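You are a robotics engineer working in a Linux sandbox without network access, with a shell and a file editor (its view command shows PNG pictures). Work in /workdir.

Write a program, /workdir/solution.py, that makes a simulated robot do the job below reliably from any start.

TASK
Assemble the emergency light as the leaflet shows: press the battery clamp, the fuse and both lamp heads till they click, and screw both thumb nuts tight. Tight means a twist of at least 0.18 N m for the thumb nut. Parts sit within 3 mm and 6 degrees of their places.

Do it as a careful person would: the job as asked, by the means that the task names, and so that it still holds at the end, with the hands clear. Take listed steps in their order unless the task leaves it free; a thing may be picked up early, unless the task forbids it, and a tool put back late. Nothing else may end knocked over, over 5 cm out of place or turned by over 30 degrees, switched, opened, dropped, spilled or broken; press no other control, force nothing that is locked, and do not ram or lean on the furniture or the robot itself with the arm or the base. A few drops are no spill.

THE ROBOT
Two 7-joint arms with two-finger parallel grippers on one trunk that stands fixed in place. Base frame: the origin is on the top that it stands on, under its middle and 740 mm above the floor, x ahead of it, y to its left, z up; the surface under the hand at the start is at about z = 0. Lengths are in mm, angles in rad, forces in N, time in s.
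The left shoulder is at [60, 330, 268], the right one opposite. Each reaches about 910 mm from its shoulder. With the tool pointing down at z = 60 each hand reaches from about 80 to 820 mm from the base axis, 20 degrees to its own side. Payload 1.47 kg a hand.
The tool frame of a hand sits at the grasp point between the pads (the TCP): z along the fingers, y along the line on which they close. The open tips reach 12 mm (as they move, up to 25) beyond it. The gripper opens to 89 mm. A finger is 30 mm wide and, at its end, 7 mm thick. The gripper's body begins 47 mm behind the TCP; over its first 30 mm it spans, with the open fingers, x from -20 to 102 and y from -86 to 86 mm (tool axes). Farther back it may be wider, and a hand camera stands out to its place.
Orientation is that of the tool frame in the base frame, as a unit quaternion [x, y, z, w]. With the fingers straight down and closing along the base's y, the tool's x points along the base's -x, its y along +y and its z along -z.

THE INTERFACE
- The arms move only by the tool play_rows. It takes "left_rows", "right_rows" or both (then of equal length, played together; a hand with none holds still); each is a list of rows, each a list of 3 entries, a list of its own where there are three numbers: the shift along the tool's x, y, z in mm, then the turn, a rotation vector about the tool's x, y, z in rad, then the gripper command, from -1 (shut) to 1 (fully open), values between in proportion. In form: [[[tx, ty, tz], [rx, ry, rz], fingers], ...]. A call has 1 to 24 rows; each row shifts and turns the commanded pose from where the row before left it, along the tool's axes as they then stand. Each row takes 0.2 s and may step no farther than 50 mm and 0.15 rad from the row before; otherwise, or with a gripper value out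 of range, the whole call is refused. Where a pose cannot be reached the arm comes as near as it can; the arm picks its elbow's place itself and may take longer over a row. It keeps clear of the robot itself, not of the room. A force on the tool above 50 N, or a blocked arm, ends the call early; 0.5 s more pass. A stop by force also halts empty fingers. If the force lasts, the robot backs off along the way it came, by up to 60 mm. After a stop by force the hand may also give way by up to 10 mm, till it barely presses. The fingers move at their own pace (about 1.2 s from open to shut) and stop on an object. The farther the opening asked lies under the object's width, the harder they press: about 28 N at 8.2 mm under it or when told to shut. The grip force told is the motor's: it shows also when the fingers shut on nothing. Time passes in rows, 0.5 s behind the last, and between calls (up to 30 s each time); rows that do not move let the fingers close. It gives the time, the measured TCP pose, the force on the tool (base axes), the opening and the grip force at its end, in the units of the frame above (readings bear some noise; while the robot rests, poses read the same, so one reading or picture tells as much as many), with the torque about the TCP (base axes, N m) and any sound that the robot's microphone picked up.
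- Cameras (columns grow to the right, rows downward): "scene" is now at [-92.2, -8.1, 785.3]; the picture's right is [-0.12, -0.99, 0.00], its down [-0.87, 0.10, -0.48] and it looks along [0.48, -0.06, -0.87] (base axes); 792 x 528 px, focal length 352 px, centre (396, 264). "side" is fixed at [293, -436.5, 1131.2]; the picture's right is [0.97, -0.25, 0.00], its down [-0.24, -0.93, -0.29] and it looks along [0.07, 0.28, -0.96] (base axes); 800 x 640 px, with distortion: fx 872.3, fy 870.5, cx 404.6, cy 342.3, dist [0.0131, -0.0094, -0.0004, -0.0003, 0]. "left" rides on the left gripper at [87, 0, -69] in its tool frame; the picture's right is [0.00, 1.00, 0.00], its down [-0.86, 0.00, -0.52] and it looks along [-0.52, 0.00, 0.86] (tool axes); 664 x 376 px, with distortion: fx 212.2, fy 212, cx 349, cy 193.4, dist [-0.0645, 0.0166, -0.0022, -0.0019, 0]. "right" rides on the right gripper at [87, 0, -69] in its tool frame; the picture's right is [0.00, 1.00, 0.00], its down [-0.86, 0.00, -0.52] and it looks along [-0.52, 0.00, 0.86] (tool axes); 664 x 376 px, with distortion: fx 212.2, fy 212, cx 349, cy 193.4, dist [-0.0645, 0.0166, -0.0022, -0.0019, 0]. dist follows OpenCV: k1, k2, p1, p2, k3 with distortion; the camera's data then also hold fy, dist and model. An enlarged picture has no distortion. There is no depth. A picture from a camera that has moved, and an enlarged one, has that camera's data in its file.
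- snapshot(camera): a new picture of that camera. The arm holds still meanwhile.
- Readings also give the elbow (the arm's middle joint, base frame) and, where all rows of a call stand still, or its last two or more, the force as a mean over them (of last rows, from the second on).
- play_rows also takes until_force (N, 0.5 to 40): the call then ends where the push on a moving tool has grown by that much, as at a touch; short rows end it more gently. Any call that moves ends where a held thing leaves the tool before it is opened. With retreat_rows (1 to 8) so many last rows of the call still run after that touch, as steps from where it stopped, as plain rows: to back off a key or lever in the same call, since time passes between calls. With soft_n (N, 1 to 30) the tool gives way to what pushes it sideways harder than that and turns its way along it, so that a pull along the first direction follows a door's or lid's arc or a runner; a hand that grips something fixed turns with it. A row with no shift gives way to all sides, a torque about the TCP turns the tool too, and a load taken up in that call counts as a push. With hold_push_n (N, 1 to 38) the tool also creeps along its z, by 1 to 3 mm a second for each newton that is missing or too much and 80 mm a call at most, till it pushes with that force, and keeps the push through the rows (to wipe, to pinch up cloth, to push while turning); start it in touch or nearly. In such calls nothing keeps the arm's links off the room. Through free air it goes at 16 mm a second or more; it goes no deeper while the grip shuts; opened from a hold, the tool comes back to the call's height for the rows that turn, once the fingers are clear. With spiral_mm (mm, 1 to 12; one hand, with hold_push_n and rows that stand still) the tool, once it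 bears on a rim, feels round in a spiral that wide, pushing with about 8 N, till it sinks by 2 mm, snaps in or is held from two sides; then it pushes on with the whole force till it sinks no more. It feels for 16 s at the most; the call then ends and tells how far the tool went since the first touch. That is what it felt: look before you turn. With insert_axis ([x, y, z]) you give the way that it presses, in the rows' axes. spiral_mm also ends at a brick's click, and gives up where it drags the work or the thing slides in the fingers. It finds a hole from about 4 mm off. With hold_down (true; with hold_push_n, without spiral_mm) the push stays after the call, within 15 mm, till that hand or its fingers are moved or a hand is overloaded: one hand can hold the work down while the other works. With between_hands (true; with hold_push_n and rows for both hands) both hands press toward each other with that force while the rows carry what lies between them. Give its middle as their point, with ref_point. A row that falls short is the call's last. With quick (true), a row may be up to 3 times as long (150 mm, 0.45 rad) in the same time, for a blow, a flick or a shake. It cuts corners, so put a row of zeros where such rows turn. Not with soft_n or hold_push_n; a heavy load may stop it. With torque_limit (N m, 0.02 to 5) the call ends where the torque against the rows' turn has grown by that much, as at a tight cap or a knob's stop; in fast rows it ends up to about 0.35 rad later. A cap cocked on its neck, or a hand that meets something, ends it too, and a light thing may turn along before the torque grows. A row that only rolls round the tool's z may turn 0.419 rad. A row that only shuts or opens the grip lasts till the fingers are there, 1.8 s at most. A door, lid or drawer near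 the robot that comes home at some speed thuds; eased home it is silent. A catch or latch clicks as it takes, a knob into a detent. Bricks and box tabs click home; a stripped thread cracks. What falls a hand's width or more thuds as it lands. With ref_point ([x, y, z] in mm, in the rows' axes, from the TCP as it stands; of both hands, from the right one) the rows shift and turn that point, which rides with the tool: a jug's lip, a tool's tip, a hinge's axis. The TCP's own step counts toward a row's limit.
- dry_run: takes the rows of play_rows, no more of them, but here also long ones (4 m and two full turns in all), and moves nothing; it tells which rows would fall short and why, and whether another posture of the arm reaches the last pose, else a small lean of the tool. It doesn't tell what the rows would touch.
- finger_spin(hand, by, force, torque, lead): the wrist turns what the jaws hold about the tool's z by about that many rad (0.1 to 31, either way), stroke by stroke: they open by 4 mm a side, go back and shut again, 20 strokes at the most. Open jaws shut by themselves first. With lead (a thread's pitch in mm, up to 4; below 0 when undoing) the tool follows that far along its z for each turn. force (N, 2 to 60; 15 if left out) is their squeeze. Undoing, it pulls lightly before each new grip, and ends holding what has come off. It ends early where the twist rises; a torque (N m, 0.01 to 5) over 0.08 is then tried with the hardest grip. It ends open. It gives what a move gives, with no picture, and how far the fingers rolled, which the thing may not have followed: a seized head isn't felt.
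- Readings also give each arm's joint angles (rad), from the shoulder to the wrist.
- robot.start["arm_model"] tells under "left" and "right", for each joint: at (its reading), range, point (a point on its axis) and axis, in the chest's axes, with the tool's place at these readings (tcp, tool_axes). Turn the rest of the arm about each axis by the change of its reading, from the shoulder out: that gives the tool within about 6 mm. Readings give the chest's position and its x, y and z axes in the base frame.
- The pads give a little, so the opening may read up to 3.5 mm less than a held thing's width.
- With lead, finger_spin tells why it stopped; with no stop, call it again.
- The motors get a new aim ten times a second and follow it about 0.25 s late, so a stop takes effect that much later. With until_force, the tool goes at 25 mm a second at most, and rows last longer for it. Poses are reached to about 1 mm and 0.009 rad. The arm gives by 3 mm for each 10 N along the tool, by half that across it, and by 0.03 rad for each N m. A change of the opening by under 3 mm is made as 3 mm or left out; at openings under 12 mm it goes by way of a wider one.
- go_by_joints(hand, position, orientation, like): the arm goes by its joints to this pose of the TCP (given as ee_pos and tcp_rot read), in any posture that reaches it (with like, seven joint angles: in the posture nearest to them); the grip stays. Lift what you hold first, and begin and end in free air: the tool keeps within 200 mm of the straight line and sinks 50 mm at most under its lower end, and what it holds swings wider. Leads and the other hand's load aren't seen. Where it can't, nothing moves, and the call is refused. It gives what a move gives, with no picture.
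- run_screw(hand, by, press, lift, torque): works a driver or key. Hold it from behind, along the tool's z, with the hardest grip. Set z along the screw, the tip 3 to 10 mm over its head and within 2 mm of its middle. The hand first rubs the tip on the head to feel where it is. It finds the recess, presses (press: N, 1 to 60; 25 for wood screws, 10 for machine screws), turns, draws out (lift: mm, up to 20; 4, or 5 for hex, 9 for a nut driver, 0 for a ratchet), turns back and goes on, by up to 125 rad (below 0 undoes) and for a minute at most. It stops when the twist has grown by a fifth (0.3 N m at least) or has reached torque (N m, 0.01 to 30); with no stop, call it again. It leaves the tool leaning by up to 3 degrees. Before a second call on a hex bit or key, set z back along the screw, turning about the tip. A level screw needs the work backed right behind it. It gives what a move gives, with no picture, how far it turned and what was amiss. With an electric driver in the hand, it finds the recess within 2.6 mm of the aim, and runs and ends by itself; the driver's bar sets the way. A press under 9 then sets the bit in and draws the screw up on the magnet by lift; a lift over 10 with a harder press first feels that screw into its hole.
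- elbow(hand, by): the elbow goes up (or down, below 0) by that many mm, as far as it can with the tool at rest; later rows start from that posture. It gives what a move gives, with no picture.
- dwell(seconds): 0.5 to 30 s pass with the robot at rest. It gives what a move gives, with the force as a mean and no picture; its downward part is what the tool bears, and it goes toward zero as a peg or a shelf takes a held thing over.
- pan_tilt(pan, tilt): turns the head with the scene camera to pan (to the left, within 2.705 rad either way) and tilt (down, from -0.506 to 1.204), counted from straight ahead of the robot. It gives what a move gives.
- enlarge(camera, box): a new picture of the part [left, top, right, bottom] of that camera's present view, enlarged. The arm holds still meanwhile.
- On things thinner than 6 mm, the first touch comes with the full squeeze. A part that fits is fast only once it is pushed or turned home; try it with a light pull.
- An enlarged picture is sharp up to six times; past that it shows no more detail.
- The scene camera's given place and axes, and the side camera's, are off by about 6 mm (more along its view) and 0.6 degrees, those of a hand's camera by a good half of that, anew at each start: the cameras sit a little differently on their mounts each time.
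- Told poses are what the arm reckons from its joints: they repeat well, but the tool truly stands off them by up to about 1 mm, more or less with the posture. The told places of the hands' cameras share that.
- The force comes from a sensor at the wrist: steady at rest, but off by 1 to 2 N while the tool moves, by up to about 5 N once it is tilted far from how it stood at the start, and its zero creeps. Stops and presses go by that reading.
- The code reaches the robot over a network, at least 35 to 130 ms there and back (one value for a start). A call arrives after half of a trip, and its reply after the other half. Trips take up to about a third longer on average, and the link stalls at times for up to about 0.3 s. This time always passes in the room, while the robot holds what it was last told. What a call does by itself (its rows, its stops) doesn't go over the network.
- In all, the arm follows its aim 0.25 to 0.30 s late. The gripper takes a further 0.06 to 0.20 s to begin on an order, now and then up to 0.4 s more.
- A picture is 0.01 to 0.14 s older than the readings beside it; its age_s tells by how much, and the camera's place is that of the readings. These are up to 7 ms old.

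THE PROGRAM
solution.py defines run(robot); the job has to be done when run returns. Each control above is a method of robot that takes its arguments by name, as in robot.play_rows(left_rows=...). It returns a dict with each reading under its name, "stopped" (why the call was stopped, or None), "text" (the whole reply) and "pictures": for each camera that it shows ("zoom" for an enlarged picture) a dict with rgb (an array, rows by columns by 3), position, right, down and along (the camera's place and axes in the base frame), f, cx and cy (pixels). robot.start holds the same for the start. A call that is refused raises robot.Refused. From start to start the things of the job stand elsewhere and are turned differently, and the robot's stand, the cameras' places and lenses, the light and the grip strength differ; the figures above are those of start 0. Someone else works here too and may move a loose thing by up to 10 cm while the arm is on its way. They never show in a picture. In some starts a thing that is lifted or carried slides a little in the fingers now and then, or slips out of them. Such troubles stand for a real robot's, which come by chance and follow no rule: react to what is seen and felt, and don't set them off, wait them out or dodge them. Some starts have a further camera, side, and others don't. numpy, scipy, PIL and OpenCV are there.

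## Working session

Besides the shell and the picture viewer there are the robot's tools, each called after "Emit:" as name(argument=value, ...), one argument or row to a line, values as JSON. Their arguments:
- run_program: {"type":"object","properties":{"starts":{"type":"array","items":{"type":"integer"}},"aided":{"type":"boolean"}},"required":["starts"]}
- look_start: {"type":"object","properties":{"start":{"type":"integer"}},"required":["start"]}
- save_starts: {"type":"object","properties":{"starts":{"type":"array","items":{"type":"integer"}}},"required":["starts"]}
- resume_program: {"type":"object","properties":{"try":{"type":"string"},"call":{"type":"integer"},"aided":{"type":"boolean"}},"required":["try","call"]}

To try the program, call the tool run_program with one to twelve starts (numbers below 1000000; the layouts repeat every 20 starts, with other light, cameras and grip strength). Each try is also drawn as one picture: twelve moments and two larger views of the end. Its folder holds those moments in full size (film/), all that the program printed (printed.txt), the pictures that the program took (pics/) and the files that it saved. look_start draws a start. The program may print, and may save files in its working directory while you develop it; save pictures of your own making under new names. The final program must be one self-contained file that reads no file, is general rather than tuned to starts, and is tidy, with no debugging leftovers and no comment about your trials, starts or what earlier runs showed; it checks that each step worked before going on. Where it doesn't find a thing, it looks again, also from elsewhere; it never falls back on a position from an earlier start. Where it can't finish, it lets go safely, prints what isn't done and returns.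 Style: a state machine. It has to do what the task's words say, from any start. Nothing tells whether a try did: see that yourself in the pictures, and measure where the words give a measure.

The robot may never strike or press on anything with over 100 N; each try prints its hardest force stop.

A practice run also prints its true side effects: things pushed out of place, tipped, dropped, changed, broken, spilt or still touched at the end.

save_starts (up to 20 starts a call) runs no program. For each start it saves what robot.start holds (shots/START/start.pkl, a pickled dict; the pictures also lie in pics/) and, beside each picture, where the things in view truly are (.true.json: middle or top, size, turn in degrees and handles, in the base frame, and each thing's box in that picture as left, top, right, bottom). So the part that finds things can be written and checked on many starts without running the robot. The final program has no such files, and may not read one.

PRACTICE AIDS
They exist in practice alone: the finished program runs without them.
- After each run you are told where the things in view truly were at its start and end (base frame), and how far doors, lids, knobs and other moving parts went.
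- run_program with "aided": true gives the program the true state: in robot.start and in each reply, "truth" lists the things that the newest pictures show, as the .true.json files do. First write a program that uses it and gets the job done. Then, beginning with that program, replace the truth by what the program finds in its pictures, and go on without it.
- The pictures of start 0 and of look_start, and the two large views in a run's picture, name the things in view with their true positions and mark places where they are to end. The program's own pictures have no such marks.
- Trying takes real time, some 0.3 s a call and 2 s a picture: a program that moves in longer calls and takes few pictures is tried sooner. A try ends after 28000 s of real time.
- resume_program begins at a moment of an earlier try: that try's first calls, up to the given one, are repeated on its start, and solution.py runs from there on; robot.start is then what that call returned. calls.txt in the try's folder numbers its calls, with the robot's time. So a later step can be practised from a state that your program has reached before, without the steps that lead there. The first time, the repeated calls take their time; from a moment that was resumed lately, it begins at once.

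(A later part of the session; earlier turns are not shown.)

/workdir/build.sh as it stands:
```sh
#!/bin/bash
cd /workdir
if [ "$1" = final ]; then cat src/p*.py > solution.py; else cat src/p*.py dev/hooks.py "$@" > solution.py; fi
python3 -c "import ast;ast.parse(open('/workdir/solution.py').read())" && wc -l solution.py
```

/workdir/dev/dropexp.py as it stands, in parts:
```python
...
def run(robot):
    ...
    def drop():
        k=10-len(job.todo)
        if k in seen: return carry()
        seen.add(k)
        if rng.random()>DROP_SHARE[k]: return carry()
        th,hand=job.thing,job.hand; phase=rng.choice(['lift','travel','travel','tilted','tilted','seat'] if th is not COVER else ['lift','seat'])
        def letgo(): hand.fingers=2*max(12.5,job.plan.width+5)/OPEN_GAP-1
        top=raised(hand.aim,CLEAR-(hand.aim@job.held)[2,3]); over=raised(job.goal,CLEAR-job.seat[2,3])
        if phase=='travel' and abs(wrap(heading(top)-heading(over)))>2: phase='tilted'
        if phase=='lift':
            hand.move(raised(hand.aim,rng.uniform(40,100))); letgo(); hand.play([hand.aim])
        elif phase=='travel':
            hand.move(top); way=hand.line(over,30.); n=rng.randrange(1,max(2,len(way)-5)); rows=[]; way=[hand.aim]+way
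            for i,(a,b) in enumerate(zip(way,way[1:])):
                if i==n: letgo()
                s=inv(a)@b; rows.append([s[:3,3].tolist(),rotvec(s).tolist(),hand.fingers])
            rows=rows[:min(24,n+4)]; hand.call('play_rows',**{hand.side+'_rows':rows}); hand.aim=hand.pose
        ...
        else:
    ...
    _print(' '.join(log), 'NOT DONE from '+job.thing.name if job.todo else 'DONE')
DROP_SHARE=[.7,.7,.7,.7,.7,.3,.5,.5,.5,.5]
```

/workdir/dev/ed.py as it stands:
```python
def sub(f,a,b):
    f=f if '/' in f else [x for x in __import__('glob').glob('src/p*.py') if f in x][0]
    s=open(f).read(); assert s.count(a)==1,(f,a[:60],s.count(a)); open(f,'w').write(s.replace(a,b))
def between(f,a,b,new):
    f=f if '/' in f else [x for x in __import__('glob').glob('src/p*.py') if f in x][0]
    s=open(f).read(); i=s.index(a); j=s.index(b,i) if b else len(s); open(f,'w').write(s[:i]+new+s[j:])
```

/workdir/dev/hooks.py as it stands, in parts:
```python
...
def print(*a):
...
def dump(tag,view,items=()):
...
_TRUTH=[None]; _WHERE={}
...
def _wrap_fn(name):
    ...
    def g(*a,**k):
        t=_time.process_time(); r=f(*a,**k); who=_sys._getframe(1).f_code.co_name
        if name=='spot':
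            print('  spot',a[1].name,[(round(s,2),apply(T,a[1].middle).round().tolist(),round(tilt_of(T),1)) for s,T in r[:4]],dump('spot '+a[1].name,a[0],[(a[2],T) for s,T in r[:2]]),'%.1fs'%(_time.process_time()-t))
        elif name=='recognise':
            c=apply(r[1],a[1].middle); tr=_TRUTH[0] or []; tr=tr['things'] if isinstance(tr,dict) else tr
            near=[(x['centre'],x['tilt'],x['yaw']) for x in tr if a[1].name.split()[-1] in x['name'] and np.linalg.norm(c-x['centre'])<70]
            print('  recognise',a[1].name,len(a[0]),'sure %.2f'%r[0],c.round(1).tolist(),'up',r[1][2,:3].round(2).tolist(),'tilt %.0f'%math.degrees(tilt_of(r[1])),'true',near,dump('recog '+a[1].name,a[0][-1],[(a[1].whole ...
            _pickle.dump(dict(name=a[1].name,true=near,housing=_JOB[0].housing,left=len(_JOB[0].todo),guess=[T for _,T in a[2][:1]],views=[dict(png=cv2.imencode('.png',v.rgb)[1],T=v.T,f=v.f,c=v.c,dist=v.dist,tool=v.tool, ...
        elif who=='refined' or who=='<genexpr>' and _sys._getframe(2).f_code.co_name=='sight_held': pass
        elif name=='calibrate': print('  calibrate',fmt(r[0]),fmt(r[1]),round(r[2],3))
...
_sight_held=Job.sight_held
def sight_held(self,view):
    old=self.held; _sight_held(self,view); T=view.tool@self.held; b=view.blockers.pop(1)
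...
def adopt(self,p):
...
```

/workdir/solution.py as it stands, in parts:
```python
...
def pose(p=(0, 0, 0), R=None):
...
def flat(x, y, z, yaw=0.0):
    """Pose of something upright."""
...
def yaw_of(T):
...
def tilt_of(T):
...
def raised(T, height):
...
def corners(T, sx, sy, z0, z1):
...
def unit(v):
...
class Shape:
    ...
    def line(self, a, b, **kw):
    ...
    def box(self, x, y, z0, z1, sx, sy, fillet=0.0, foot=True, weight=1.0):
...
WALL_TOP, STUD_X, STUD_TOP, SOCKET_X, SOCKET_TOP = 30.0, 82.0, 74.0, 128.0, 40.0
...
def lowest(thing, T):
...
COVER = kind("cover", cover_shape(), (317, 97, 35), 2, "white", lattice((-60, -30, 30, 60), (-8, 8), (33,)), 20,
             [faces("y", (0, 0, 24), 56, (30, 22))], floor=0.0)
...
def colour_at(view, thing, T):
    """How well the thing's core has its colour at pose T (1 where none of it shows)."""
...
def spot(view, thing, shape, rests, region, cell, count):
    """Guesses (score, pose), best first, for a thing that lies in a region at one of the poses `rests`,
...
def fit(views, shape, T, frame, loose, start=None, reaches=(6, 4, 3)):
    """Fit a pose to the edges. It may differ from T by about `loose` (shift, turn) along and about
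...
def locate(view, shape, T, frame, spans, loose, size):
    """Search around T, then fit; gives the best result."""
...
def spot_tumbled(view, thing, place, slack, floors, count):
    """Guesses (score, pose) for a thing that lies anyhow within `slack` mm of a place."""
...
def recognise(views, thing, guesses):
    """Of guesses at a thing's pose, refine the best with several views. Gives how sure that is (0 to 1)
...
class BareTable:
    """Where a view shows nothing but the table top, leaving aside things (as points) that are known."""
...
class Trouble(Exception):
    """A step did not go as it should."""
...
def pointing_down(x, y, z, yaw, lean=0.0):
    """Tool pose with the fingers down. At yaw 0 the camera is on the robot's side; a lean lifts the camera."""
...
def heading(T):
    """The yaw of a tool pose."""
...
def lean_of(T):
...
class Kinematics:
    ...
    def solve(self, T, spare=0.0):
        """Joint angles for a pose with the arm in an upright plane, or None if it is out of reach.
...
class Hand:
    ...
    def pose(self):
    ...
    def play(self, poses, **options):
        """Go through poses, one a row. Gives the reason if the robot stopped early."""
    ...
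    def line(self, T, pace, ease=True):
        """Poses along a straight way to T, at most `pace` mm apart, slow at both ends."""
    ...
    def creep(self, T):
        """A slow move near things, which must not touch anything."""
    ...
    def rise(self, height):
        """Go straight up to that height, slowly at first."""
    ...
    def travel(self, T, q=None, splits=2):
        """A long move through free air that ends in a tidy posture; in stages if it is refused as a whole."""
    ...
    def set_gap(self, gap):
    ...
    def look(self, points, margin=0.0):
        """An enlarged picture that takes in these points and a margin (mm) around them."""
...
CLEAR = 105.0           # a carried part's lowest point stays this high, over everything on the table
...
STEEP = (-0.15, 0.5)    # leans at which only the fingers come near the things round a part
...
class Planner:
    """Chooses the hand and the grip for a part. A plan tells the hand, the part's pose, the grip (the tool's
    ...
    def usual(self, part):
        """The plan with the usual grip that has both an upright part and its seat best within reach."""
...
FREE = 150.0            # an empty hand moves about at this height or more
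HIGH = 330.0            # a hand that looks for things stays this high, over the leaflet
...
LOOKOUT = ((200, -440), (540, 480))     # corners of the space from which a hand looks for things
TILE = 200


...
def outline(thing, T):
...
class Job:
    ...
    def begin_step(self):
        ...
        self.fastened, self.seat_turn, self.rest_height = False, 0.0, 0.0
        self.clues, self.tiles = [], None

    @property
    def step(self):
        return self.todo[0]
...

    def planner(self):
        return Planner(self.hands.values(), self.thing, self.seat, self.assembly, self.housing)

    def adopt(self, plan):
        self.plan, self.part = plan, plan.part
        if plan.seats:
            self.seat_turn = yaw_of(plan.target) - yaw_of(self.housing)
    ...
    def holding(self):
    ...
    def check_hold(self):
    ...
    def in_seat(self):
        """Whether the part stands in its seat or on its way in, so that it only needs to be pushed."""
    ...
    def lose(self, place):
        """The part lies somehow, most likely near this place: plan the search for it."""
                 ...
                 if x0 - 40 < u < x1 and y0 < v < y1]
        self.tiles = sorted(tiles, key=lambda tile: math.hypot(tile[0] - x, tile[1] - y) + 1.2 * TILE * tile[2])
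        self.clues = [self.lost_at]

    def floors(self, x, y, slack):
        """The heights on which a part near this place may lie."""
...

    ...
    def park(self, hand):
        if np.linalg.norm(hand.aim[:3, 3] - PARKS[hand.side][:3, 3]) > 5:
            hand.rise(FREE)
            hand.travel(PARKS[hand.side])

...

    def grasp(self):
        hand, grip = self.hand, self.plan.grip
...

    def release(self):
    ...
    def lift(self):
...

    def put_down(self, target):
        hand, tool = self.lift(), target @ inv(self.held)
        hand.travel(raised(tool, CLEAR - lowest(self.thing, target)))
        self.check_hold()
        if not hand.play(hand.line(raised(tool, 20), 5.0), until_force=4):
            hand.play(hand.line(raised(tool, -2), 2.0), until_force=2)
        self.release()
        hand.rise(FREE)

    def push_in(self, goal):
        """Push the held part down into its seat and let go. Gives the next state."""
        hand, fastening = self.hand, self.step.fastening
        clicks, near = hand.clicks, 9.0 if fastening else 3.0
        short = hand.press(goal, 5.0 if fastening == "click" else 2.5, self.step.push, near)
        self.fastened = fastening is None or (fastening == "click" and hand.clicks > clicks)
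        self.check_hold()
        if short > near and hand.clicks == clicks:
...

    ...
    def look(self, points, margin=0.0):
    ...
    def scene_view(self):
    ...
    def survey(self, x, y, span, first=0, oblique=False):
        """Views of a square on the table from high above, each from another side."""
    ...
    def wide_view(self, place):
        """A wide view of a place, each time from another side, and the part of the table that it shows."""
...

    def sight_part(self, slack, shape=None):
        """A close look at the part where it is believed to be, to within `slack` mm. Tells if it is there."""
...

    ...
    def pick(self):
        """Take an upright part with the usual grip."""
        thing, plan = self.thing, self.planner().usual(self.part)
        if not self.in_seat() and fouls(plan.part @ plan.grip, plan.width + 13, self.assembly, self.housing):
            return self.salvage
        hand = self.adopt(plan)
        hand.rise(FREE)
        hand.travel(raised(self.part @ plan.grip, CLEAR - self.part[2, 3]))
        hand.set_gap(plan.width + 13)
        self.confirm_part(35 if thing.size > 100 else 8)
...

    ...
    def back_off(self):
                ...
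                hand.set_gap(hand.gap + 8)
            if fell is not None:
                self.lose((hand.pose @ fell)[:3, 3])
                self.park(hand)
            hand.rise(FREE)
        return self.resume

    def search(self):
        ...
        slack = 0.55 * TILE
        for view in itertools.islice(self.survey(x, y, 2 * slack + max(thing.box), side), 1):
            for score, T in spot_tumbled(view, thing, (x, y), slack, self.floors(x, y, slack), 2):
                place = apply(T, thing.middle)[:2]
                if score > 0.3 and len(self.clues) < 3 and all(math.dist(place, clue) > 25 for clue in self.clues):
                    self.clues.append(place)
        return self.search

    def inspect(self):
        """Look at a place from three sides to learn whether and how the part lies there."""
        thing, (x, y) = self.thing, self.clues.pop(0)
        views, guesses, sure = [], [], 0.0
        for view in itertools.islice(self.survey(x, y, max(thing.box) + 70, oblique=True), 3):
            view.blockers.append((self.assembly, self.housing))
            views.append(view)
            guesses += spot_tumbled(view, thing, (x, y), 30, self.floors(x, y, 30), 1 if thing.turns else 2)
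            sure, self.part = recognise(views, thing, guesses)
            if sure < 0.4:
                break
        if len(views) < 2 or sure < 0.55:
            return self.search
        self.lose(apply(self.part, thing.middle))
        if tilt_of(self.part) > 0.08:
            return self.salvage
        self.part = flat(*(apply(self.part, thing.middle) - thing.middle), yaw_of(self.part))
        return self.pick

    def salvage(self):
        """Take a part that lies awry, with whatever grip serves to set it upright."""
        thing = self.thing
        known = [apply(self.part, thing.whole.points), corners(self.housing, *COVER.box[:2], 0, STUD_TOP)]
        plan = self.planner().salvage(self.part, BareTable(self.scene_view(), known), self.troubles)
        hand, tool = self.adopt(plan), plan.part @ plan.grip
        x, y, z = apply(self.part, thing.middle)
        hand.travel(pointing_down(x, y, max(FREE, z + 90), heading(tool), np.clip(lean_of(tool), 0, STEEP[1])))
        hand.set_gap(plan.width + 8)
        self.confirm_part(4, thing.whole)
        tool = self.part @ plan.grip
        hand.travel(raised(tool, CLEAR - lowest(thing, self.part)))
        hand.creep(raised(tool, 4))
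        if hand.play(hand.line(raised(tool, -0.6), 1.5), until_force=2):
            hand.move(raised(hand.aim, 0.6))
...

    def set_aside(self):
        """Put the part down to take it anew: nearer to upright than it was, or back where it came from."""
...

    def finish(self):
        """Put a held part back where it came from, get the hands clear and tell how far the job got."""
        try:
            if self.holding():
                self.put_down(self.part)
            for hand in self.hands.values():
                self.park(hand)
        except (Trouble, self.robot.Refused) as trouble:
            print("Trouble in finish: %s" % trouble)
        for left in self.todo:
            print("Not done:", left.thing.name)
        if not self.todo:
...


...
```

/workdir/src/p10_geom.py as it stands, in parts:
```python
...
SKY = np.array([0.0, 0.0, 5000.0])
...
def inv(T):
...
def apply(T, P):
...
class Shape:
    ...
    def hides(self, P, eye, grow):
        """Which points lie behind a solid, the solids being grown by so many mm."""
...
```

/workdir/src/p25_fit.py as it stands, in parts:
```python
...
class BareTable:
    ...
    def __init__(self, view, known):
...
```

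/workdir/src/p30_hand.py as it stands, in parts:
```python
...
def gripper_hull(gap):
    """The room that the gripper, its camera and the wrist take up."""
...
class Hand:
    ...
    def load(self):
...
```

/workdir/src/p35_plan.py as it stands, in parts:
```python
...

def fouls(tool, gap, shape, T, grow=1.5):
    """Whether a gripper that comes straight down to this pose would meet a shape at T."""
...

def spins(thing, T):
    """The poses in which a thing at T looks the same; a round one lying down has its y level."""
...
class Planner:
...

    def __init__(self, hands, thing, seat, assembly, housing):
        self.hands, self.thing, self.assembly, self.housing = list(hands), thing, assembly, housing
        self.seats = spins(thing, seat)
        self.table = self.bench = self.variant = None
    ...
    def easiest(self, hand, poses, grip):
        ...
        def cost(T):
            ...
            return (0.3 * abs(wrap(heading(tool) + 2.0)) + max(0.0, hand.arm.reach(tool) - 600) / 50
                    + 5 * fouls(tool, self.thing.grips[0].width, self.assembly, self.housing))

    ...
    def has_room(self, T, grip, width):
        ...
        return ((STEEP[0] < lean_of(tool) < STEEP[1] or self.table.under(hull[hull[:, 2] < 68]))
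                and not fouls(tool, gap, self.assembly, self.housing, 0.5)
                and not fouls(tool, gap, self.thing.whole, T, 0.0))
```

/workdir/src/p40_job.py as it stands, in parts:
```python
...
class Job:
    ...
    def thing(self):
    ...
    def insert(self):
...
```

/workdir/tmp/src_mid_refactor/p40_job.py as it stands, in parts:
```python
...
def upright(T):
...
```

```bash
cd /workdir && cp -r src src_bak_$(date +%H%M) && python3 - <<'EOF'
import sys; sys.path.insert(0,'dev')
from ed import *
# ---- planner: obstacles as a list of (shape, pose)
between('plan','def fouls(','def spins(','''def fouls(tool, gap, obstacles, grow=1.5):
    """Whether a gripper that comes straight down to this pose would meet any of the (shape, pose) pairs."""
    hull = gripper_hull(gap)
    return any(shape.hides(apply(inv(T) @ tool, hull.points), apply(inv(T), tool[:3, 3] + SKY), grow).any()
               or hull.hides(apply(inv(tool) @ T, shape.points), apply(inv(tool), tool[:3, 3] - SKY), grow).any()
               for shape, T in obstacles)


''')
sub('plan','''    def __init__(self, hands, thing, seat, assembly, housing):
        self.hands, self.thing, self.assembly, self.housing = list(hands), thing, assembly, housing
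''','''    def __init__(self, hands, thing, seat, obstacles):
        self.hands, self.thing, self.obstacles = list(hands), thing, obstacles
        self.assembly, self.housing = obstacles[0]
''')
sub('plan','''+ 5 * fouls(tool, self.thing.grips[0].width, self.assembly, self.housing))''','''+ 5 * fouls(tool, self.thing.grips[0].width + 8 * (len(self.obstacles) > 1), self.obstacles))''')
sub('plan','''                and not fouls(tool, gap, self.assembly, self.housing, 0.5)
                and not fouls(tool, gap, self.thing.whole, T, 0.0))''','''                and not fouls(tool, gap, self.obstacles, 0.5)
                and not fouls(tool, gap, [(self.thing.whole, T)], 0.0))''')
EOF
python3 - <<'EOF'
import json,glob
for s in range(0,20,2):
    f=glob.glob('/workdir/shots/%d/**/*scene*.true.json'%s,recursive=True)[0]
    t=json.load(open(f)); t=t['things'] if isinstance(t,dict) else t
    print(s,[(x['name'][:7],[round(v) for v in x.get('centre',x.get('top',[]))],x.get('size')if 'tray' in x['name'] or 'leaf' in x['name'] else '') for x in t if 'tray' in x['name'] or 'leaf' in x['name']])
print([(x['name'],x['centre']) for x in t])
EOF
```

```text
0 [('light p', [323, -302, 10], [260.0, 240.0, 19.0]), ('emergen', [585, -344, 133], [420.0, 193.0, 265.0])]
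2 [('light p', [379, -253, 10], [260.0, 240.0, 19.0]), ('emergen', [628, -336, 133], [420.0, 193.0, 265.0])]
4 [('light p', [372, -256, 10], [260.0, 240.0, 19.0]), ('emergen', [634, -330, 133], [420.0, 193.0, 265.0])]
6 [('light p', [390, -240, 10], [260.0, 240.0, 19.0]), ('emergen', [622, -320, 133], [420.0, 193.0, 265.0])]
8 [('light p', [376, -248, 10], [260.0, 240.0, 19.0]), ('emergen', [628, -327, 133], [420.0, 193.0, 265.0])]
10 [('light p', [390, -290, 10], [260.0, 240.0, 19.0]), ('emergen', [631, -389, 133], [420.0, 193.0, 265.0])]
12 [('light p', [322, -289, 10], [260.0, 240.0, 19.0]), ('emergen', [581, -366, 133], [420.0, 193.0, 265.0])]
14 [('light p', [366, -247, 10], [260.0, 240.0, 19.0]), ('emergen', [621, -321, 133], [420.0, 193.0, 265.0])]
16 [('light p', [318, -295, 10], [260.0, 240.0, 19.0]), ('emergen', [563, -366, 133], [420.0, 193.0, 265.0])]
18 [('emergen', [629, -324, 133], [420.0, 193.0, 265.0]), ('light p', [390, -240, 10], [260.0, 240.0, 19.0])]
[('emergency light housing', [493.0, 86.0, 37.0]), ('backup battery', [385.0, -255.0, 26.0]), ('charger board', [385.0, -165.0, 18.0]), ('test plunger', [463.0, -325.0, 29.0]), ('light cover', [387.0, 341.0, 18.0]), ('battery clamp', [385.0, -332.0, 20.0]), ('blade fuse', [310.0, -300.0, 14.0]), ('thumb nut', [310.0, -155.0, 11.0]), ('lamp head', [463.0, -160.0, 33.0]), ('thumb nut', [310.0, -225.0, 11.0]), ('lamp head', [463.0, -245.0, 33.0]), ('emergency light leaflet', [629.0, -324.0, 133.0]), ('light parts tray', [390.0, -240.0, 10.0])]
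```

View /workdir/start0/pics/000_scene.png

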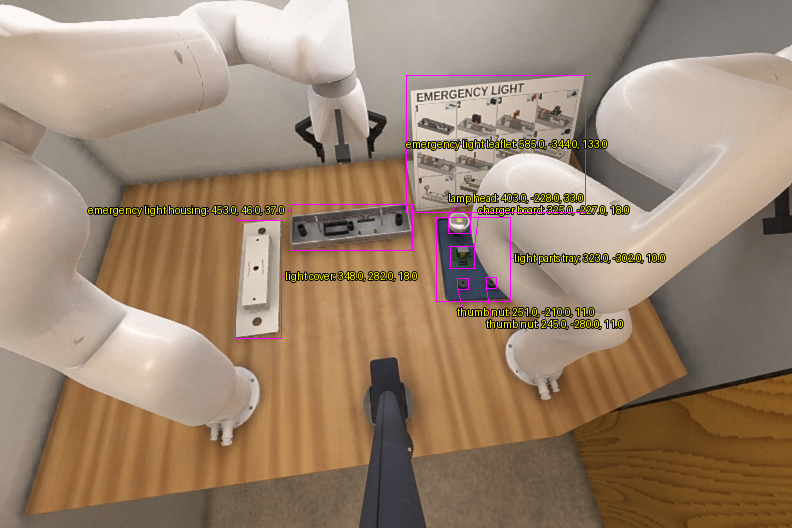

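```bash
cd /workdir && python3 - <<'EOF'
import sys; sys.path.insert(0,'dev')
from ed import *
sub('job','TILE = 200\n','TILE, MOST_TILES = 200, 24\n')
sub('job','''        self.clues, self.tiles = [], None

    @property
    def step''','''        self.clues, self.inspected, self.tiles = [], [], None

    @property
    def step''')
sub('job','''    def planner(self):
        return Planner(self.hands.values(), self.thing, self.seat, self.assembly, self.housing)

''','''    def planner(self):
        """A planner that knows the assembly and, once the step has had trouble, the parts that lie around."""
        obstacles = [(self.assembly, self.housing)] + (self.sight_others() if self.troubles else [])
        return Planner(self.hands.values(), self.thing, self.seat, obstacles)

''')
between('job','''        self.tiles = sorted(tiles''','    def floors','''        tiles.sort(key=lambda tile: math.hypot(tile[0] - x, tile[1] - y) + 1.2 * TILE * tile[2])
        self.clues, self.inspected, self.tiles = [self.lost_at], [], tiles[:MOST_TILES]

''')
between('job','''    def grasp(self):''','''    def grasp(self):''','''    def approach(self, T):
        """Go to a pose over a part. One that has strayed may lie near anything, so then feel the way down."""
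        hand, over = self.hand, raised(T, HIGH - 30 - T[2, 3])
        hand.rise(FREE)
        if self.troubles and hand.arm.solve(over) is not None:
            hand.travel(over)
            hand.creep(T)
        else:
            hand.travel(T)

''')
between('job','''    def put_down(''','''    def push_in(''','''    def put_down(self, target):
        hand, floor = self.lift(), lowest(self.thing, target)
        hand.travel(raised(target @ inv(self.held), CLEAR - floor))
        self.check_hold()
        self.let_go(floor)

    def let_go(self, floor):
        """Lower the held part till it touches something or is down at that height, and leave it there."""
        hand = self.plan.hand
        down = raised(hand.aim, floor - lowest(self.thing, hand.aim @ self.held))
        if down[2, 3] + 20 > hand.aim[2, 3] or not hand.play(hand.line(raised(down, 20), 5.0), until_force=4):
            hand.play(hand.line(raised(down, -2), 2.0), until_force=2)
        self.release()
        hand.rise(FREE)

''')
between('job','''    def sight_part(''','''    def sight_held(''','''    def sight_others(self):
        """Shapes and poses of the parts that stand near the present one and wait for their turn."""
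        (view, region), waiting, others = self.wide_view(self.part[:2, 3]), [s.thing for s in self.todo[1:]], []
        middle = apply(self.part, self.thing.middle)
        for thing in {thing.name: thing for thing in waiting if thing is not COVER}.values():
            guesses = spot(view, thing, thing.shape, [pose((0, 0, thing.floor))], region, 1, 3)
            poses = [T for score, T in guesses if score > 0.45 and math.dist(T[:2, 3], middle[:2]) > 20]
            others += [(thing.whole, T) for T in poses[:sum(other is thing for other in waiting)]]
        return others

    def sight_part(self, slack, shape=None):
        """A close look at the part where it is believed to be, to within `slack` mm. Gives it if the part shows."""
        thing, T, shape = self.thing, self.part, shape or self.thing.shape
        view = self.look(outline(thing, T), slack + 7)
        view.blockers.append((self.assembly, self.housing))
        turn = min(0.25, 3 * slack / thing.size) if thing.turns or tilt_of(T) else 0
        top = pose(apply(T, (0, 0, thing.top)))
        found = fit([view], shape, T, top, (1, 1, 0.5, 0.01, 0.01, turn / 5))
        if slack > 2 or found.share < 0.6:
            found = locate(view, shape, T, top, (slack, slack, 0, 0, 0, turn),
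                           (20, 20, 0.5, 0.01, 0.01, 2 * turn), max(thing.box))
        moved = inv(top) @ found.T @ inv(T) @ top
        self.part = top @ flat(*moved[:2, 3], 0, yaw_of(moved)) @ inv(top) @ T
        return view if found.share > 0.55 and colour_at(view, thing, found.T) > 0.4 else None

    def confirm_part(self, slack, shape=None):
        view = self.sight_part(slack, shape)
        if view is None:
            raise Trouble("the %s is not where it was seen" % self.thing.name)
        return view

''')
sub('job','''        thing, plan = self.thing, self.planner().usual(self.part)
        if not self.in_seat() and fouls(plan.part @ plan.grip, plan.width + 13, self.assembly, self.housing):
            return self.salvage
        hand = self.adopt(plan)
        hand.rise(FREE)
        hand.travel(raised(self.part @ plan.grip, CLEAR - self.part[2, 3]))
''','''        thing, planner = self.thing, self.planner()
        plan = planner.usual(self.part)
        if not self.in_seat() and fouls(plan.part @ plan.grip, plan.width + 13, planner.obstacles):
            return self.salvage
        hand = self.adopt(plan)
        self.approach(raised(self.part @ plan.grip, CLEAR - self.part[2, 3]))
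''')
between('job','''            if fell is not None:''','''            hand.rise(FREE)
        return self.resume''','''            if fell is not None:
                here = (hand.pose @ fell)[:2, 3]
                back = self.part[:2, 3] - here
                self.lose(here + unit(back) * min(70.0, np.linalg.norm(back)))
                self.park(hand)
''')
between('job','''        for view in itertools.islice(self.survey(x, y, 2 * slack''','''    def set_aside(''','''        for view in itertools.islice(self.survey(x, y, 2 * slack + max(thing.box), side), 1):
            for score, T in spot_tumbled(view, thing, (x, y), slack, self.floors(x, y, slack)):
                middle = apply(T, thing.middle)
                built_in = self.placed.hides(apply(inv(self.housing), [middle]), SKY, 0.0).any()
                new = all(math.dist(middle[:2], place) > 25 for place in self.clues + self.inspected)
                if score > 0.3 and new and not built_in and len(self.clues) < 4:
                    self.clues.append(middle[:2])
        return self.search

    def inspect(self):
        """Look at a place from three sides to learn whether and how the part lies there."""
        thing, (x, y) = self.thing, self.clues.pop(0)
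        self.inspected.append((x, y))
        views = list(itertools.islice(self.survey(x, y, max(thing.box) + 70, oblique=True), 3))
        for view in views:
            view.blockers.append((self.assembly, self.housing))
        found = recognise(views, thing, (x, y), self.floors(x, y, 30)) if len(views) > 1 else None
        if found is None or found.sure < 0.55:
            return self.search
        self.part = found.T
        self.lose(apply(self.part, thing.middle))
        if tilt_of(self.part) > 0.08:
            return self.salvage
        self.part = flat(*(apply(self.part, thing.middle) - thing.middle), yaw_of(self.part))
        return self.pick

    def salvage(self):
        """Take a part that lies awry, with whatever grip serves to set it upright."""
        thing, planner = self.thing, self.planner()
        known = [apply(self.part, thing.whole.points), corners(self.housing, *COVER.box[:2], 0, STUD_TOP)]
        plan = planner.salvage(self.part, BareTable(self.scene_view(), known), self.troubles)
        hand, tool = self.adopt(plan), plan.part @ plan.grip
        x, y, z = apply(self.part, thing.middle)
        self.approach(pointing_down(x, y, max(FREE, z + 90), heading(tool), np.clip(lean_of(tool), 0, STEEP[1])))
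        hand.set_gap(plan.width + 8)
        views = [self.confirm_part(4, thing.whole)]
        hand.travel(raised(self.part @ plan.grip, CLEAR - lowest(thing, self.part)))
        hand.creep(raised(self.part @ plan.grip, 14 + min(thing.box)))
        views.append(self.look(outline(thing, self.part), 9))
        views[1].blockers.append((self.assembly, self.housing))
        found = fit(views, thing.whole, self.part, pose(apply(self.part, thing.middle)), (3, 3, 4, 0.04, 0.04, 0.06),
                    reaches=(12, 8, 5, 3))
        self.part = found.T if found.share > 0.55 else self.part
        tool = self.part @ plan.grip
        hand.creep(raised(tool, 12 + min(thing.box)))
        hand.creep(raised(tool, 4))
        if hand.play(hand.line(raised(tool, -0.6), 1.5), until_force=2):
            hand.move(raised(hand.aim, 0.6))
        self.grasp()
        self.presses = 0
        return self.resume

''')
between('job','''    def finish(self):''','''        for left in self.todo:
            print("Not done''','''    def finish(self):
        """Put a held part back, or else straight down; get the hands clear and tell how far the job got."""
        moves = [lambda: self.holding() and self.put_down(self.part), lambda: self.holding() and self.let_go(0.0)]
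        for move in moves + [functools.partial(self.park, hand) for hand in self.hands.values()]:
            try:
                move()
            except (Trouble, self.robot.Refused) as trouble:
                print("Trouble in finish: %s" % trouble)
''')
between('dev/hooks.py',"        elif name=='recognise':","        elif who=='refined'",'''        elif name=='recognise':
            c=apply(r.T,a[1].middle); tr=_TRUTH[0] or []; tr=tr['things'] if isinstance(tr,dict) else tr
            near=[(x['centre'],x['tilt'],x['yaw']) for x in tr if a[1].name.split()[-1] in x['name'] and np.linalg.norm(c-x['centre'])<70]
            print('  recognise',a[1].name,len(a[0]),'sure %.2f'%r.sure,c.round(1).tolist(),'up',r.T[2,:3].round(2).tolist(),'tilt %.0f'%math.degrees(tilt_of(r.T)),'true',near,dump('recog '+a[1].name,a[0][-1],[(a[1].whole,r.T)]),'%.1fs'%(_time.process_time()-t))
            _pickle.dump(dict(name=a[1].name,true=near,housing=_JOB[0].housing,left=len(_JOB[0].todo),guess=[r.T],place=a[2],floors=a[3],views=[dict(png=cv2.imencode('.png',v.rgb)[1],T=v.T,f=v.f,c=v.c,dist=v.dist,tool=v.tool,gap=_JOB[0].hand.gap) for v in a[0]]),open('recog%03d.pk'%_N[0],'wb'))
''')
sub('dev/hooks.py',"        if name=='spot':\n","        if name=='spot' and _sys._getframe(2).f_code.co_name=='recognise': pass\n        elif name=='spot':\n")
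sub('dev/dropexp.py',"phase=rng.choice(['lift','travel','travel','tilted','tilted','seat'] if th is not COVER else ['lift','seat'])","phase=rng.choice(['lift','lift','travel','travel','travel','seat'] if th is not COVER else ['lift','seat'])")
sub('dev/dropexp.py',"DROP_SHARE=[.7,.7,.7,.7,.7,.3,.5,.5,.5,.5]","DROP_SHARE=[.4,.4,.4,.4,.4,.2,.3,.3,.3,.3]")
EOF
./build.sh dev/dropexp.py && python3 -m pyflakes solution.py 2>/dev/null | head; grep -n "Planner(\|fouls(" dev/t_*.py src/*.py
```

```text
1940 solution.py
dev/t_plan.py:21:                f=fouls(p.target@p.grip,p.width,j.assembly,j.housing); g=fouls(p.part@p.grip,p.width+13,j.assembly,j.housing)
src/p35_plan.py:19:def fouls(tool, gap, obstacles, grow=1.5):
src/p35_plan.py:59:                    + 5 * fouls(tool, self.thing.grips[0].width + 8 * (len(self.obstacles) > 1), self.obstacles))
src/p35_plan.py:155:                and not fouls(tool, gap, self.obstacles, 0.5)
src/p35_plan.py:156:                and not fouls(tool, gap, [(self.thing.whole, T)], 0.0))
src/p40_job.py:89:        return Planner(self.hands.values(), self.thing, self.seat, obstacles)
src/p40_job.py:359:        if not self.in_seat() and fouls(plan.part @ plan.grip, plan.width + 13, planner.obstacles):
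```

Emit:
run_program(
  starts=[1,8,13,17,6,10],
  aided=true,
)

```text
start 1: the program ran to its end; ended at 1056 s after 581 calls; force stops 0; side effects: none; picture: runs/015_start1/film.png
truly, at the start (base frame, mm): emergency light housing middle [496.0, 26.0, 37.0], turned -89.0 degrees; backup battery middle [362.0, -310.0, 26.0], turned -98.0 degrees; charger board middle [374.0, -221.0, 18.0], turned -98.0 degrees; test plunger middle [429.0, -390.0, 29.0], turned -98.0 degrees; light cover middle [383.0, 265.0, 18.0], turned -5.0 degrees; battery clamp middle [351.0, -386.0, 20.0], turned -98.0 degrees; blade fuse middle [281.0, -345.0, 14.0], turned -98.0 degrees; thumb nut middle [301.0, -201.0, 11.0], turned -98.0 degrees; lamp head middle [452.0, -227.0, 33.0], turned -98.0 degrees; thumb nut middle [292.0, -270.0, 11.0], turned -98.0 degrees; lamp head middle [440.0, -311.0, 33.0], turned -98.0 degrees; emergency light leaflet middle [630.0, -373.0, 133.0], turned -91.0 degrees; light parts tray middle [369.0, -296.0, 10.0], turned -98.0 degrees
truly, at the end (base frame, mm): emergency light housing middle [496.0, 26.0, 37.0], turned -89.0 degrees; backup battery middle [495.0, 65.0, 28.0], turned -89.0 degrees; charger board middle [496.0, -16.0, 26.0], turned -89.0 degrees; test plunger middle [495.0, 25.0, 42.0], turned -100.0 degrees; light cover middle [495.0, 26.0, 42.0], turned 91.0 degrees; battery clamp middle [495.0, 66.0, 38.0], turned -89.0 degrees; blade fuse middle [480.0, -16.0, 28.0], turned -89.0 degrees; thumb nut middle [495.0, 108.0, 66.0], turned -119.0 degrees; lamp head middle [494.0, 154.0, 54.0], turned -97.0 degrees; thumb nut middle [496.0, -56.0, 66.0], turned -119.0 degrees; lamp head middle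 [497.0, -102.0, 54.0], turned -97.0 degrees; light parts tray middle [369.0, -296.0, 10.0], turned -98.0 degrees; emergency light leaflet middle [630.0, -373.0, 133.0], turned -91.0 degrees
fuse:lift DONE

start 8: the program ran to its end; ended at 950 s after 342 calls; force stops 0; side effects: none; picture: runs/015_start8/film.png
truly, at the start (base frame, mm): emergency light housing middle [495.0, 69.0, 37.0], turned -95.0 degrees; backup battery middle [371.0, -263.0, 26.0], turned -90.0 degrees; charger board middle [370.0, -173.0, 18.0], turned -90.0 degrees; test plunger middle [449.0, -332.0, 29.0], turned -90.0 degrees; light cover middle [388.0, 332.0, 18.0], turned 4.0 degrees; battery clamp middle [371.0, -340.0, 20.0], turned -90.0 degrees; blade fuse middle [296.0, -308.0, 14.0], turned -90.0 degrees; thumb nut middle [295.0, -163.0, 11.0], turned -90.0 degrees; lamp head middle [448.0, -167.0, 33.0], turned -90.0 degrees; thumb nut middle [296.0, -233.0, 11.0], turned -90.0 degrees; lamp head middle [449.0, -252.0, 33.0], turned -90.0 degrees; light parts tray middle [376.0, -248.0, 10.0], turned -90.0 degrees; emergency light leaflet middle [628.0, -327.0, 133.0], turned -91.0 degrees
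truly, at the end (base frame, mm): emergency light housing middle [495.0, 69.0, 37.0], turned -95.0 degrees; backup battery middle [498.0, 109.0, 28.0], turned -95.0 degrees; charger board middle [370.0, -173.0, 18.0], turned -90.0 degrees; test plunger middle [449.0, -332.0, 29.0], turned -90.0 degrees; light cover middle [388.0, 332.0, 18.0], turned 4.0 degrees; battery clamp middle [422.0, -183.0, 12.0], turned 77.0 degrees; blade fuse middle [296.0, -308.0, 14.0], turned -90.0 degrees; thumb nut middle [295.0, -163.0, 11.0], turned -90.0 degrees; lamp head middle [449.0, -167.0, 33.0], turned -90.0 degrees; thumb nut middle [296.0, -233.0, 11.0], turned -90.0 degrees; lamp head middle [449.0, -252.0, 33.0], turned -90.0 degrees; light parts tray middle [376.0, -248.0, 10.0], turned -90.0 degrees; emergency light leaflet middle [628.0, -327.0, 133.0], turned -91.0 degrees
clamp:travel NOT DONE from battery clamp

start 13: the program ran to its end; ended at 1782 s after 898 calls; force stops 0; side effects: none; picture: runs/015_start13/film.png
truly, at the start (base frame, mm): emergency light housing middle [496.0, 76.0, 37.0], turned -88.0 degrees; backup battery middle [378.0, -266.0, 26.0], turned -87.0 degrees; charger board middle [373.0, -176.0, 18.0], turned -87.0 degrees; test plunger middle [460.0, -332.0, 29.0], turned -87.0 degrees; light cover middle [394.0, 338.0, 18.0], turned -9.0 degrees; battery clamp middle [382.0, -343.0, 20.0], turned -87.0 degrees; blade fuse middle [306.0, -315.0, 14.0], turned -87.0 degrees; thumb nut middle [298.0, -170.0, 11.0], turned -87.0 degrees; lamp head middle [451.0, -167.0, 33.0], turned -87.0 degrees; thumb nut middle [301.0, -240.0, 11.0], turned -87.0 degrees; lamp head middle [455.0, -252.0, 33.0], turned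 -87.0 degrees; light parts tray middle [382.0, -251.0, 10.0], turned -87.0 degrees; emergency light leaflet middle [622.0, -320.0, 133.0], turned -90.0 degrees
truly, at the end (base frame, mm): emergency light housing middle [494.0, 77.0, 37.0], turned -87.0 degrees; backup battery middle [492.0, 117.0, 28.0], turned -87.0 degrees; charger board middle [497.0, 36.0, 26.0], turned -87.0 degrees; test plunger middle [494.0, 77.0, 42.0], turned -83.0 degrees; light cover middle [495.0, 76.0, 42.0], turned 93.0 degrees; battery clamp middle [492.0, 117.0, 38.0], turned -87.0 degrees; blade fuse middle [481.0, 35.0, 28.0], turned -87.0 degrees; thumb nut middle [490.0, 159.0, 66.0], turned -1.0 degrees; lamp head middle [495.0, -133.0, 23.0], turned -123.0 degrees; thumb nut middle [498.0, -5.0, 66.0], turned -103.0 degrees; lamp head middle [455.0, -254.0, 33.0], turned -89.0 degrees; light parts tray middle [382.0, -252.0, 10.0], turned -87.0 degrees; emergency light leaflet middle [622.0, -320.0, 133.0], turned -90.0 degrees
battery:lift nut:lift head:travel NOT DONE from lamp head

start 17: the program ran to its end; ended at 2007 s after 939 calls; force stops 0; side effects: none; picture: runs/015_start17/film.png
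truly, at the start (base frame, mm): emergency light housing middle [499.0, 85.0, 37.0], turned -89.0 degrees; backup battery middle [362.0, -255.0, 26.0], turned -90.0 degrees; charger board middle [363.0, -165.0, 18.0], turned -90.0 degrees; test plunger middle [440.0, -325.0, 29.0], turned -90.0 degrees; light cover middle [408.0, 349.0, 18.0], turned -3.0 degrees; battery clamp middle [362.0, -332.0, 20.0], turned -90.0 degrees; blade fuse middle [287.0, -299.0, 14.0], turned -90.0 degrees; thumb nut middle [288.0, -154.0, 11.0], turned -90.0 degrees; lamp head middle [441.0, -160.0, 33.0], turned -90.0 degrees; thumb nut middle [287.0, -224.0, 11.0], turned -90.0 degrees; lamp head middle [440.0, -245.0, 33.0], turned -90.0 degrees; light parts tray middle [367.0, -240.0, 10.0], turned -90.0 degrees; emergency light leaflet middle [625.0, -306.0, 133.0], turned -90.0 degrees
truly, at the end (base frame, mm): emergency light housing middle [499.0, 85.0, 37.0], turned -89.0 degrees; backup battery middle [499.0, 126.0, 28.0], turned 91.0 degrees; charger board middle [500.0, 44.0, 26.0], turned -89.0 degrees; test plunger middle [440.0, -325.0, 29.0], turned -90.0 degrees; light cover middle [408.0, 349.0, 18.0], turned -3.0 degrees; battery clamp middle [499.0, 125.0, 38.0], turned -89.0 degrees; blade fuse middle [303.0, -278.0, 7.0], turned 101.0 degrees; thumb nut middle [288.0, -154.0, 11.0], turned -90.0 degrees; lamp head middle [441.0, -160.0, 33.0], turned -90.0 degrees; thumb nut middle [287.0, -224.0, 11.0], turned -90.0 degrees; lamp head middle [440.0, -245.0, 33.0], turned -90.0 degrees; light parts tray middle [367.0, -240.0, 10.0], turned -90.0 degrees; emergency light leaflet middle [625.0, -306.0, 133.0], turned -90.0 degrees
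battery:travel clamp:lift board:travel fuse:travel NOT DONE from fuse

start 6: the program ran to its end; ended at 1799 s after 886 calls; force stops 0; side effects: none; picture: runs/015_start6/film.png
truly, at the start (base frame, mm): emergency light housing middle [505.0, 79.0, 37.0], turned -94.0 degrees; backup battery middle [385.0, -255.0, 26.0], turned -90.0 degrees; charger board middle [385.0, -165.0, 18.0], turned -90.0 degrees; test plunger middle [463.0, -325.0, 29.0], turned -90.0 degrees; light cover middle [385.0, 342.0, 18.0], turned 9.0 degrees; battery clamp middle [385.0, -332.0, 20.0], turned -90.0 degrees; blade fuse middle [310.0, -300.0, 14.0], turned -90.0 degrees; thumb nut middle [310.0, -155.0, 11.0], turned -90.0 degrees; lamp head middle [463.0, -160.0, 33.0], turned -90.0 degrees; thumb nut middle [310.0, -225.0, 11.0], turned -90.0 degrees; lamp head middle [463.0, -245.0, 33.0], turned -90.0 degrees; light parts tray middle [390.0, -240.0, 10.0], turned -90.0 degrees; emergency light leaflet middle [622.0, -320.0, 133.0], turned -90.0 degrees
truly, at the end (base frame, mm): emergency light housing middle [503.0, 80.0, 37.0], turned -94.0 degrees; backup battery middle [506.0, 120.0, 28.0], turned 86.0 degrees; charger board middle [500.0, 38.0, 26.0], turned -94.0 degrees; test plunger middle [503.0, 80.0, 42.0], turned -92.0 degrees; light cover middle [502.0, 80.0, 42.0], turned 86.0 degrees; battery clamp middle [506.0, 119.0, 38.0], turned -94.0 degrees; blade fuse middle [484.0, 39.0, 28.0], turned -95.0 degrees; thumb nut middle [509.0, 161.0, 66.0], turned -163.0 degrees; lamp head middle [513.0, 207.0, 54.0], turned 48.0 degrees; thumb nut middle [497.0, -2.0, 66.0], turned -115.0 degrees; lamp head middle [493.0, -48.0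, 54.0], turned -94.0 degrees; light parts tray middle [390.0, -240.0, 10.0], turned -90.0 degrees; emergency light leaflet middle [622.0, -320.0, 133.0], turned -90.0 degrees
battery:lift board:travel fuse:lift head:travel DONE

start 10: the program ran to its end; ended at 397 s after 200 calls; force stops 0; side effects: none; picture: runs/015_start10/film.png
truly, at the start (base frame, mm): emergency light housing middle [504.0, 30.0, 37.0], turned -96.0 degrees; backup battery middle [385.0, -305.0, 26.0], turned -90.0 degrees; charger board middle [385.0, -215.0, 18.0], turned -90.0 degrees; test plunger middle [463.0, -375.0, 29.0], turned -90.0 degrees; light cover middle [410.0, 280.0, 18.0], turned -7.0 degrees; battery clamp middle [385.0, -382.0, 20.0], turned -90.0 degrees; blade fuse middle [310.0, -350.0, 14.0], turned -90.0 degrees; thumb nut middle [310.0, -205.0, 11.0], turned -90.0 degrees; lamp head middle [463.0, -210.0, 33.0], turned -90.0 degrees; thumb nut middle [310.0, -275.0, 11.0], turned -90.0 degrees; lamp head middle [463.0, -295.0, 33.0], turned -90.0 degrees; light parts tray middle [390.0, -290.0, 10.0], turned -90.0 degrees; emergency light leaflet middle [631.0, -389.0, 133.0], turned -90.0 degrees
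truly, at the end (base frame, mm): emergency light housing middle [504.0, 30.0, 37.0], turned -96.0 degrees; backup battery middle [276.0, 71.0, 28.0], turned 84.0 degrees; charger board middle [385.0, -214.0, 18.0], turned -90.0 degrees; test plunger middle [463.0, -375.0, 29.0], turned -90.0 degrees; light cover middle [410.0, 280.0, 18.0], turned -7.0 degrees; battery clamp middle [385.0, -382.0, 20.0], turned -90.0 degrees; blade fuse middle [310.0, -350.0, 14.0], turned -90.0 degrees; thumb nut middle [310.0, -205.0, 11.0], turned -90.0 degrees; lamp head middle [463.0, -210.0, 33.0], turned -90.0 degrees; thumb nut middle [310.0, -275.0, 11.0], turned -90.0 degrees; lamp head middle [463.0, -295.0, 33.0], turned -90.0 degrees; light parts tray middle [390.0, -290.0, 10.0], turned -90.0 degrees; emergency light leaflet middle [631.0, -389.0, 133.0], turned -90.0 degrees
battery:travel NOT DONE from battery
```

```bash
cd /workdir && cat > dev/story.sh <<'EOF'
#!/bin/bash
# story.sh run [from-pattern] : states, plans, recognitions and troubles
awk -v p="${2:-DROP}" 'index($0,p){f=1} f' $1/trace.txt | grep -E '^==|DROP|Trouble|recognise|plan |SLID|TRUE now|REFUSED|in place|/salvage' | grep -v '^   #.*rows/' | cut -c1-${W:-200} | awk '/^==/{printf "%s%s%s ",$2,(($2=="pick"||$2=="find")?":"$3:""),$NF;next}{print}' | head -${N:-40}
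EOF
chmod +x dev/story.sh; for s in 8 10; do echo "#### $s"; N=30 dev/story.sh runs/015_start$s; done
```

```text
#### 8
DROP battery clamp travel [ 437. -106.  104.]
Trouble in carry: dropped
back_off#98 search#102 inspect#102   TRUE now battery clamp [422.0, -183.0, 12.0] yaw 77.0 tilt 90
  recognise battery clamp 3 sure 0.78 [422.4, -182.5, 10.9] up [-1.0, -0.0, -0.0] tilt 90 true [([422.0, -183.0, 12.0], 90, 77.0)] d034 12.8s
salvage#111 Trouble in salvage: no grip suits the battery clamp as it lies
back_off#117 search#117 inspect#117   recognise battery clamp 3 sure 0.77 [422.6, -182.7, 10.9] up [1.0, 0.0, 0.01] tilt 90 true [([422.0, -183.0, 12.0], 90, 77.0)] d040 11.4s
salvage#126 Trouble in salvage: no grip suits the battery clamp as it lies
back_off#132 search#132 inspect#132   recognise battery clamp 3 sure 0.78 [422.3, -182.7, 11.7] up [1.0, 0.0, 0.0] tilt 90 true [([422.0, -183.0, 12.0], 90, 77.0)] d046 12.1s
salvage#141 Trouble in salvage: no grip suits the battery clamp as it lies
back_off#147 search#147 inspect#147   recognise battery clamp 3 sure 0.79 [422.3, -182.7, 10.9] up [1.0, 0.0, -0.0] tilt 90 true [([422.0, -183.0, 12.0], 90, 77.0)] d052 8.0s
salvage#156 Trouble in salvage: no grip suits the battery clamp as it lies
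back_off#162 search#162 inspect#162   recognise battery clamp 3 sure 0.80 [422.3, -182.8, 11.4] up [1.0, 0.0, 0.0] tilt 90 true [([422.0, -183.0, 12.0], 90, 77.0)] d058 13.2s
salvage#171 Trouble in salvage: no grip suits the battery clamp as it lies
back_off#177 search#177 inspect#177   recognise battery clamp 3 sure 0.77 [422.4, -182.7, 11.4] up [-1.0, -0.0, 0.0] tilt 90 true [([422.0, -183.0, 12.0], 90, 77.0)] d064 13.0s
salvage#186 Trouble in salvage: no grip suits the battery clamp as it lies
back_off#192 search#192 inspect#192   recognise battery clamp 3 sure 0.78 [422.5, -182.8, 11.4] up [-1.0, -0.0, 0.01] tilt 90 true [([422.0, -183.0, 12.0], 90, 77.0)] d070 12.2s
salvage#201 Trouble in salvage: no grip suits the battery clamp as it lies
back_off#207 search#207 inspect#207   recognise battery clamp 3 sure 0.79 [422.2, -182.7, 11.4] up [1.0, 0.0, 0.0] tilt 90 true [([422.0, -183.0, 12.0], 90, 77.0)] d076 10.9s
salvage#216 Trouble in salvage: no grip suits the battery clamp as it lies
back_off#222 search#222 inspect#222   recognise battery clamp 3 sure 0.79 [422.4, -182.6, 11.2] up [1.0, 0.0, 0.01] tilt 90 true [([422.0, -183.0, 12.0], 90, 77.0)] d082 8.1s
salvage#231 Trouble in salvage: no grip suits the battery clamp as it lies
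back_off#237 search#237 inspect#237   recognise battery clamp 3 sure 0.77 [422.3, -182.7, 11.5] up [1.0, 0.0, 0.01] tilt 90 true [([422.0, -183.0, 12.0], 90, 77.0)] d088 12.8s
salvage#246 Trouble in salvage: no grip suits the battery clamp as it lies
back_off#252 search#252 inspect#252   recognise battery clamp 3 sure 0.77 [422.4, -182.7, 11.1] up [1.0, 0.0, 0.01] tilt 90 true [([422.0, -183.0, 12.0], 90, 77.0)] d094 12.8s
salvage#261 Trouble in salvage: no grip suits the battery clamp as it lies
back_off#267 search#267 inspect#267   recognise battery clamp 3 sure 0.78 [422.3, -182.8, 11.0] up [1.0, 0.0, 0.0] tilt 90 true [([422.0, -183.0, 12.0], 90, 77.0)] d100 11.7s
salvage#276 Trouble in salvage: no grip suits the battery clamp as it lies
back_off#282 search#282 inspect#282   recognise battery clamp 3 sure 0.78 [422.3, -182.6, 11.5] up [1.0, 0.0, 0.0] tilt 90 true [([422.0, -183.0, 12.0], 90, 77.0)] d106 12.5s
salvage#291 Trouble in salvage: no grip suits the battery clamp as it lies
back_off#297 search#297 inspect#297   recognise battery clamp 3 sure 0.78 [422.4, -182.6, 11.1] up [1.0, 0.0, -0.0] tilt 90 true [([422.0, -183.0, 12.0], 90, 77.0)] d112 12.8s
#### 10
DROP battery travel [ 432. -162.  104.]
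Trouble in carry: dropped
back_off#45 search#48 inspect#48   TRUE now backup battery [402.0, -279.0, 32.0] yaw -102.0 tilt 90
  recognise battery 3 sure 0.00 [387.3, -212.1, 1.5] up [0.5, -0.87, 0.05] tilt 87 true [] d018 11.3s
search#57 search#60 inspect#60   recognise battery 3 sure 0.00 [292.3, -191.2, 2.6] up [0.17, -0.98, -0.04] tilt 93 true [] d020 12.9s
search#69 inspect#69   recognise battery 3 sure 0.00 [386.5, -220.1, 16.9] up [0.95, -0.28, -0.11] tilt 96 true [([402.0, -279.0, 32.0], 90, -102.0)] d021 12.1s
search#78 inspect#78   recognise battery 3 sure 0.86 [402.6, -279.0, 29.7] up [1.0, -0.0, 0.0] tilt 90 true [([402.0, -279.0, 32.0], 90, -102.0)] d022 12.8s
salvage#87   plan right w 24 pick lean 0.00 head 1.6 put lean -0.00 head -1.7 up [1. 0. 0.] at [274.  50.  28.]  tips [-4.5  0.  22. ]
   #100 t245 r go_by_joints/salvage p[403.0, -279.2, 153.5] F[0.9, -0.2, 0.6] gap 32.6/0.1 
  fit/salvage d [-0.14, -0.65, 2.13] r[0.0, -0.002, -0.002] at [402.0, -257.7, 31.8] share 0.94 n418 d031 0.1s
set_aside#107 search#116 inspect#116   TRUE now backup battery [275.0, 72.0, 28.0] yaw 84.0 tilt 90
  recognise battery 3 sure 0.89 [275.6, 71.3, 28.2] up [-1.0, -0.0, 0.0] tilt 90 true [([275.0, 72.0, 28.0], 90, 84.0)] d032 12.3s
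salvage#127   plan right w 24 pick lean -0.54 head -1.7 put lean 1.03 head 2.0 up [0. 0. 1.] at [276.  72.  -0.]  tips [ 8.2 -0.  14.7]
   #142 t343 r go_by_joints/salvage p[276.7, 77.7, 146.5] F[0.6, -0.1, 0.6] gap 32.6/0.1 
  fit/salvage d [-0.04, -0.01, 0.04] r[0.006, 0.004, -0.0] at [273.9, 50.3, 28.1] share 0.89 n418 d041 0.1s
set_aside#149    #152 go_by_joints REFUSED it found no way there; nothing moved
   #155 go_by_joints REFUSED it found no way there; nothing moved
   #158 go_by_joints REFUSED it found no way there; nothing moved
Trouble in set_aside: it found no way there; nothing moved
back_off#158 set_aside#158    #159 go_by_joints REFUSED it found no way there; nothing moved
   #162 go_by_joints REFUSED it found no way there; nothing moved
   #165 go_by_joints REFUSED it found no way there; nothing moved
Trouble in set_aside: it found no way there; nothing moved
back_off#165 set_aside#165    #166 go_by_joints REFUSED it found no way there; nothing moved
   #169 go_by_joints REFUSED it found no way there; nothing moved
   #172 go_by_joints REFUSED it found no way there; nothing moved
Trouble in set_aside: it found no way there; nothing moved
back_off#172 set_aside#172    #173 go_by_joints REFUSED it found no way there; nothing moved
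   #176 go_by_joints REFUSED it found no way there; nothing moved
   #179 go_by_joints REFUSED it found no way there; nothing moved
```

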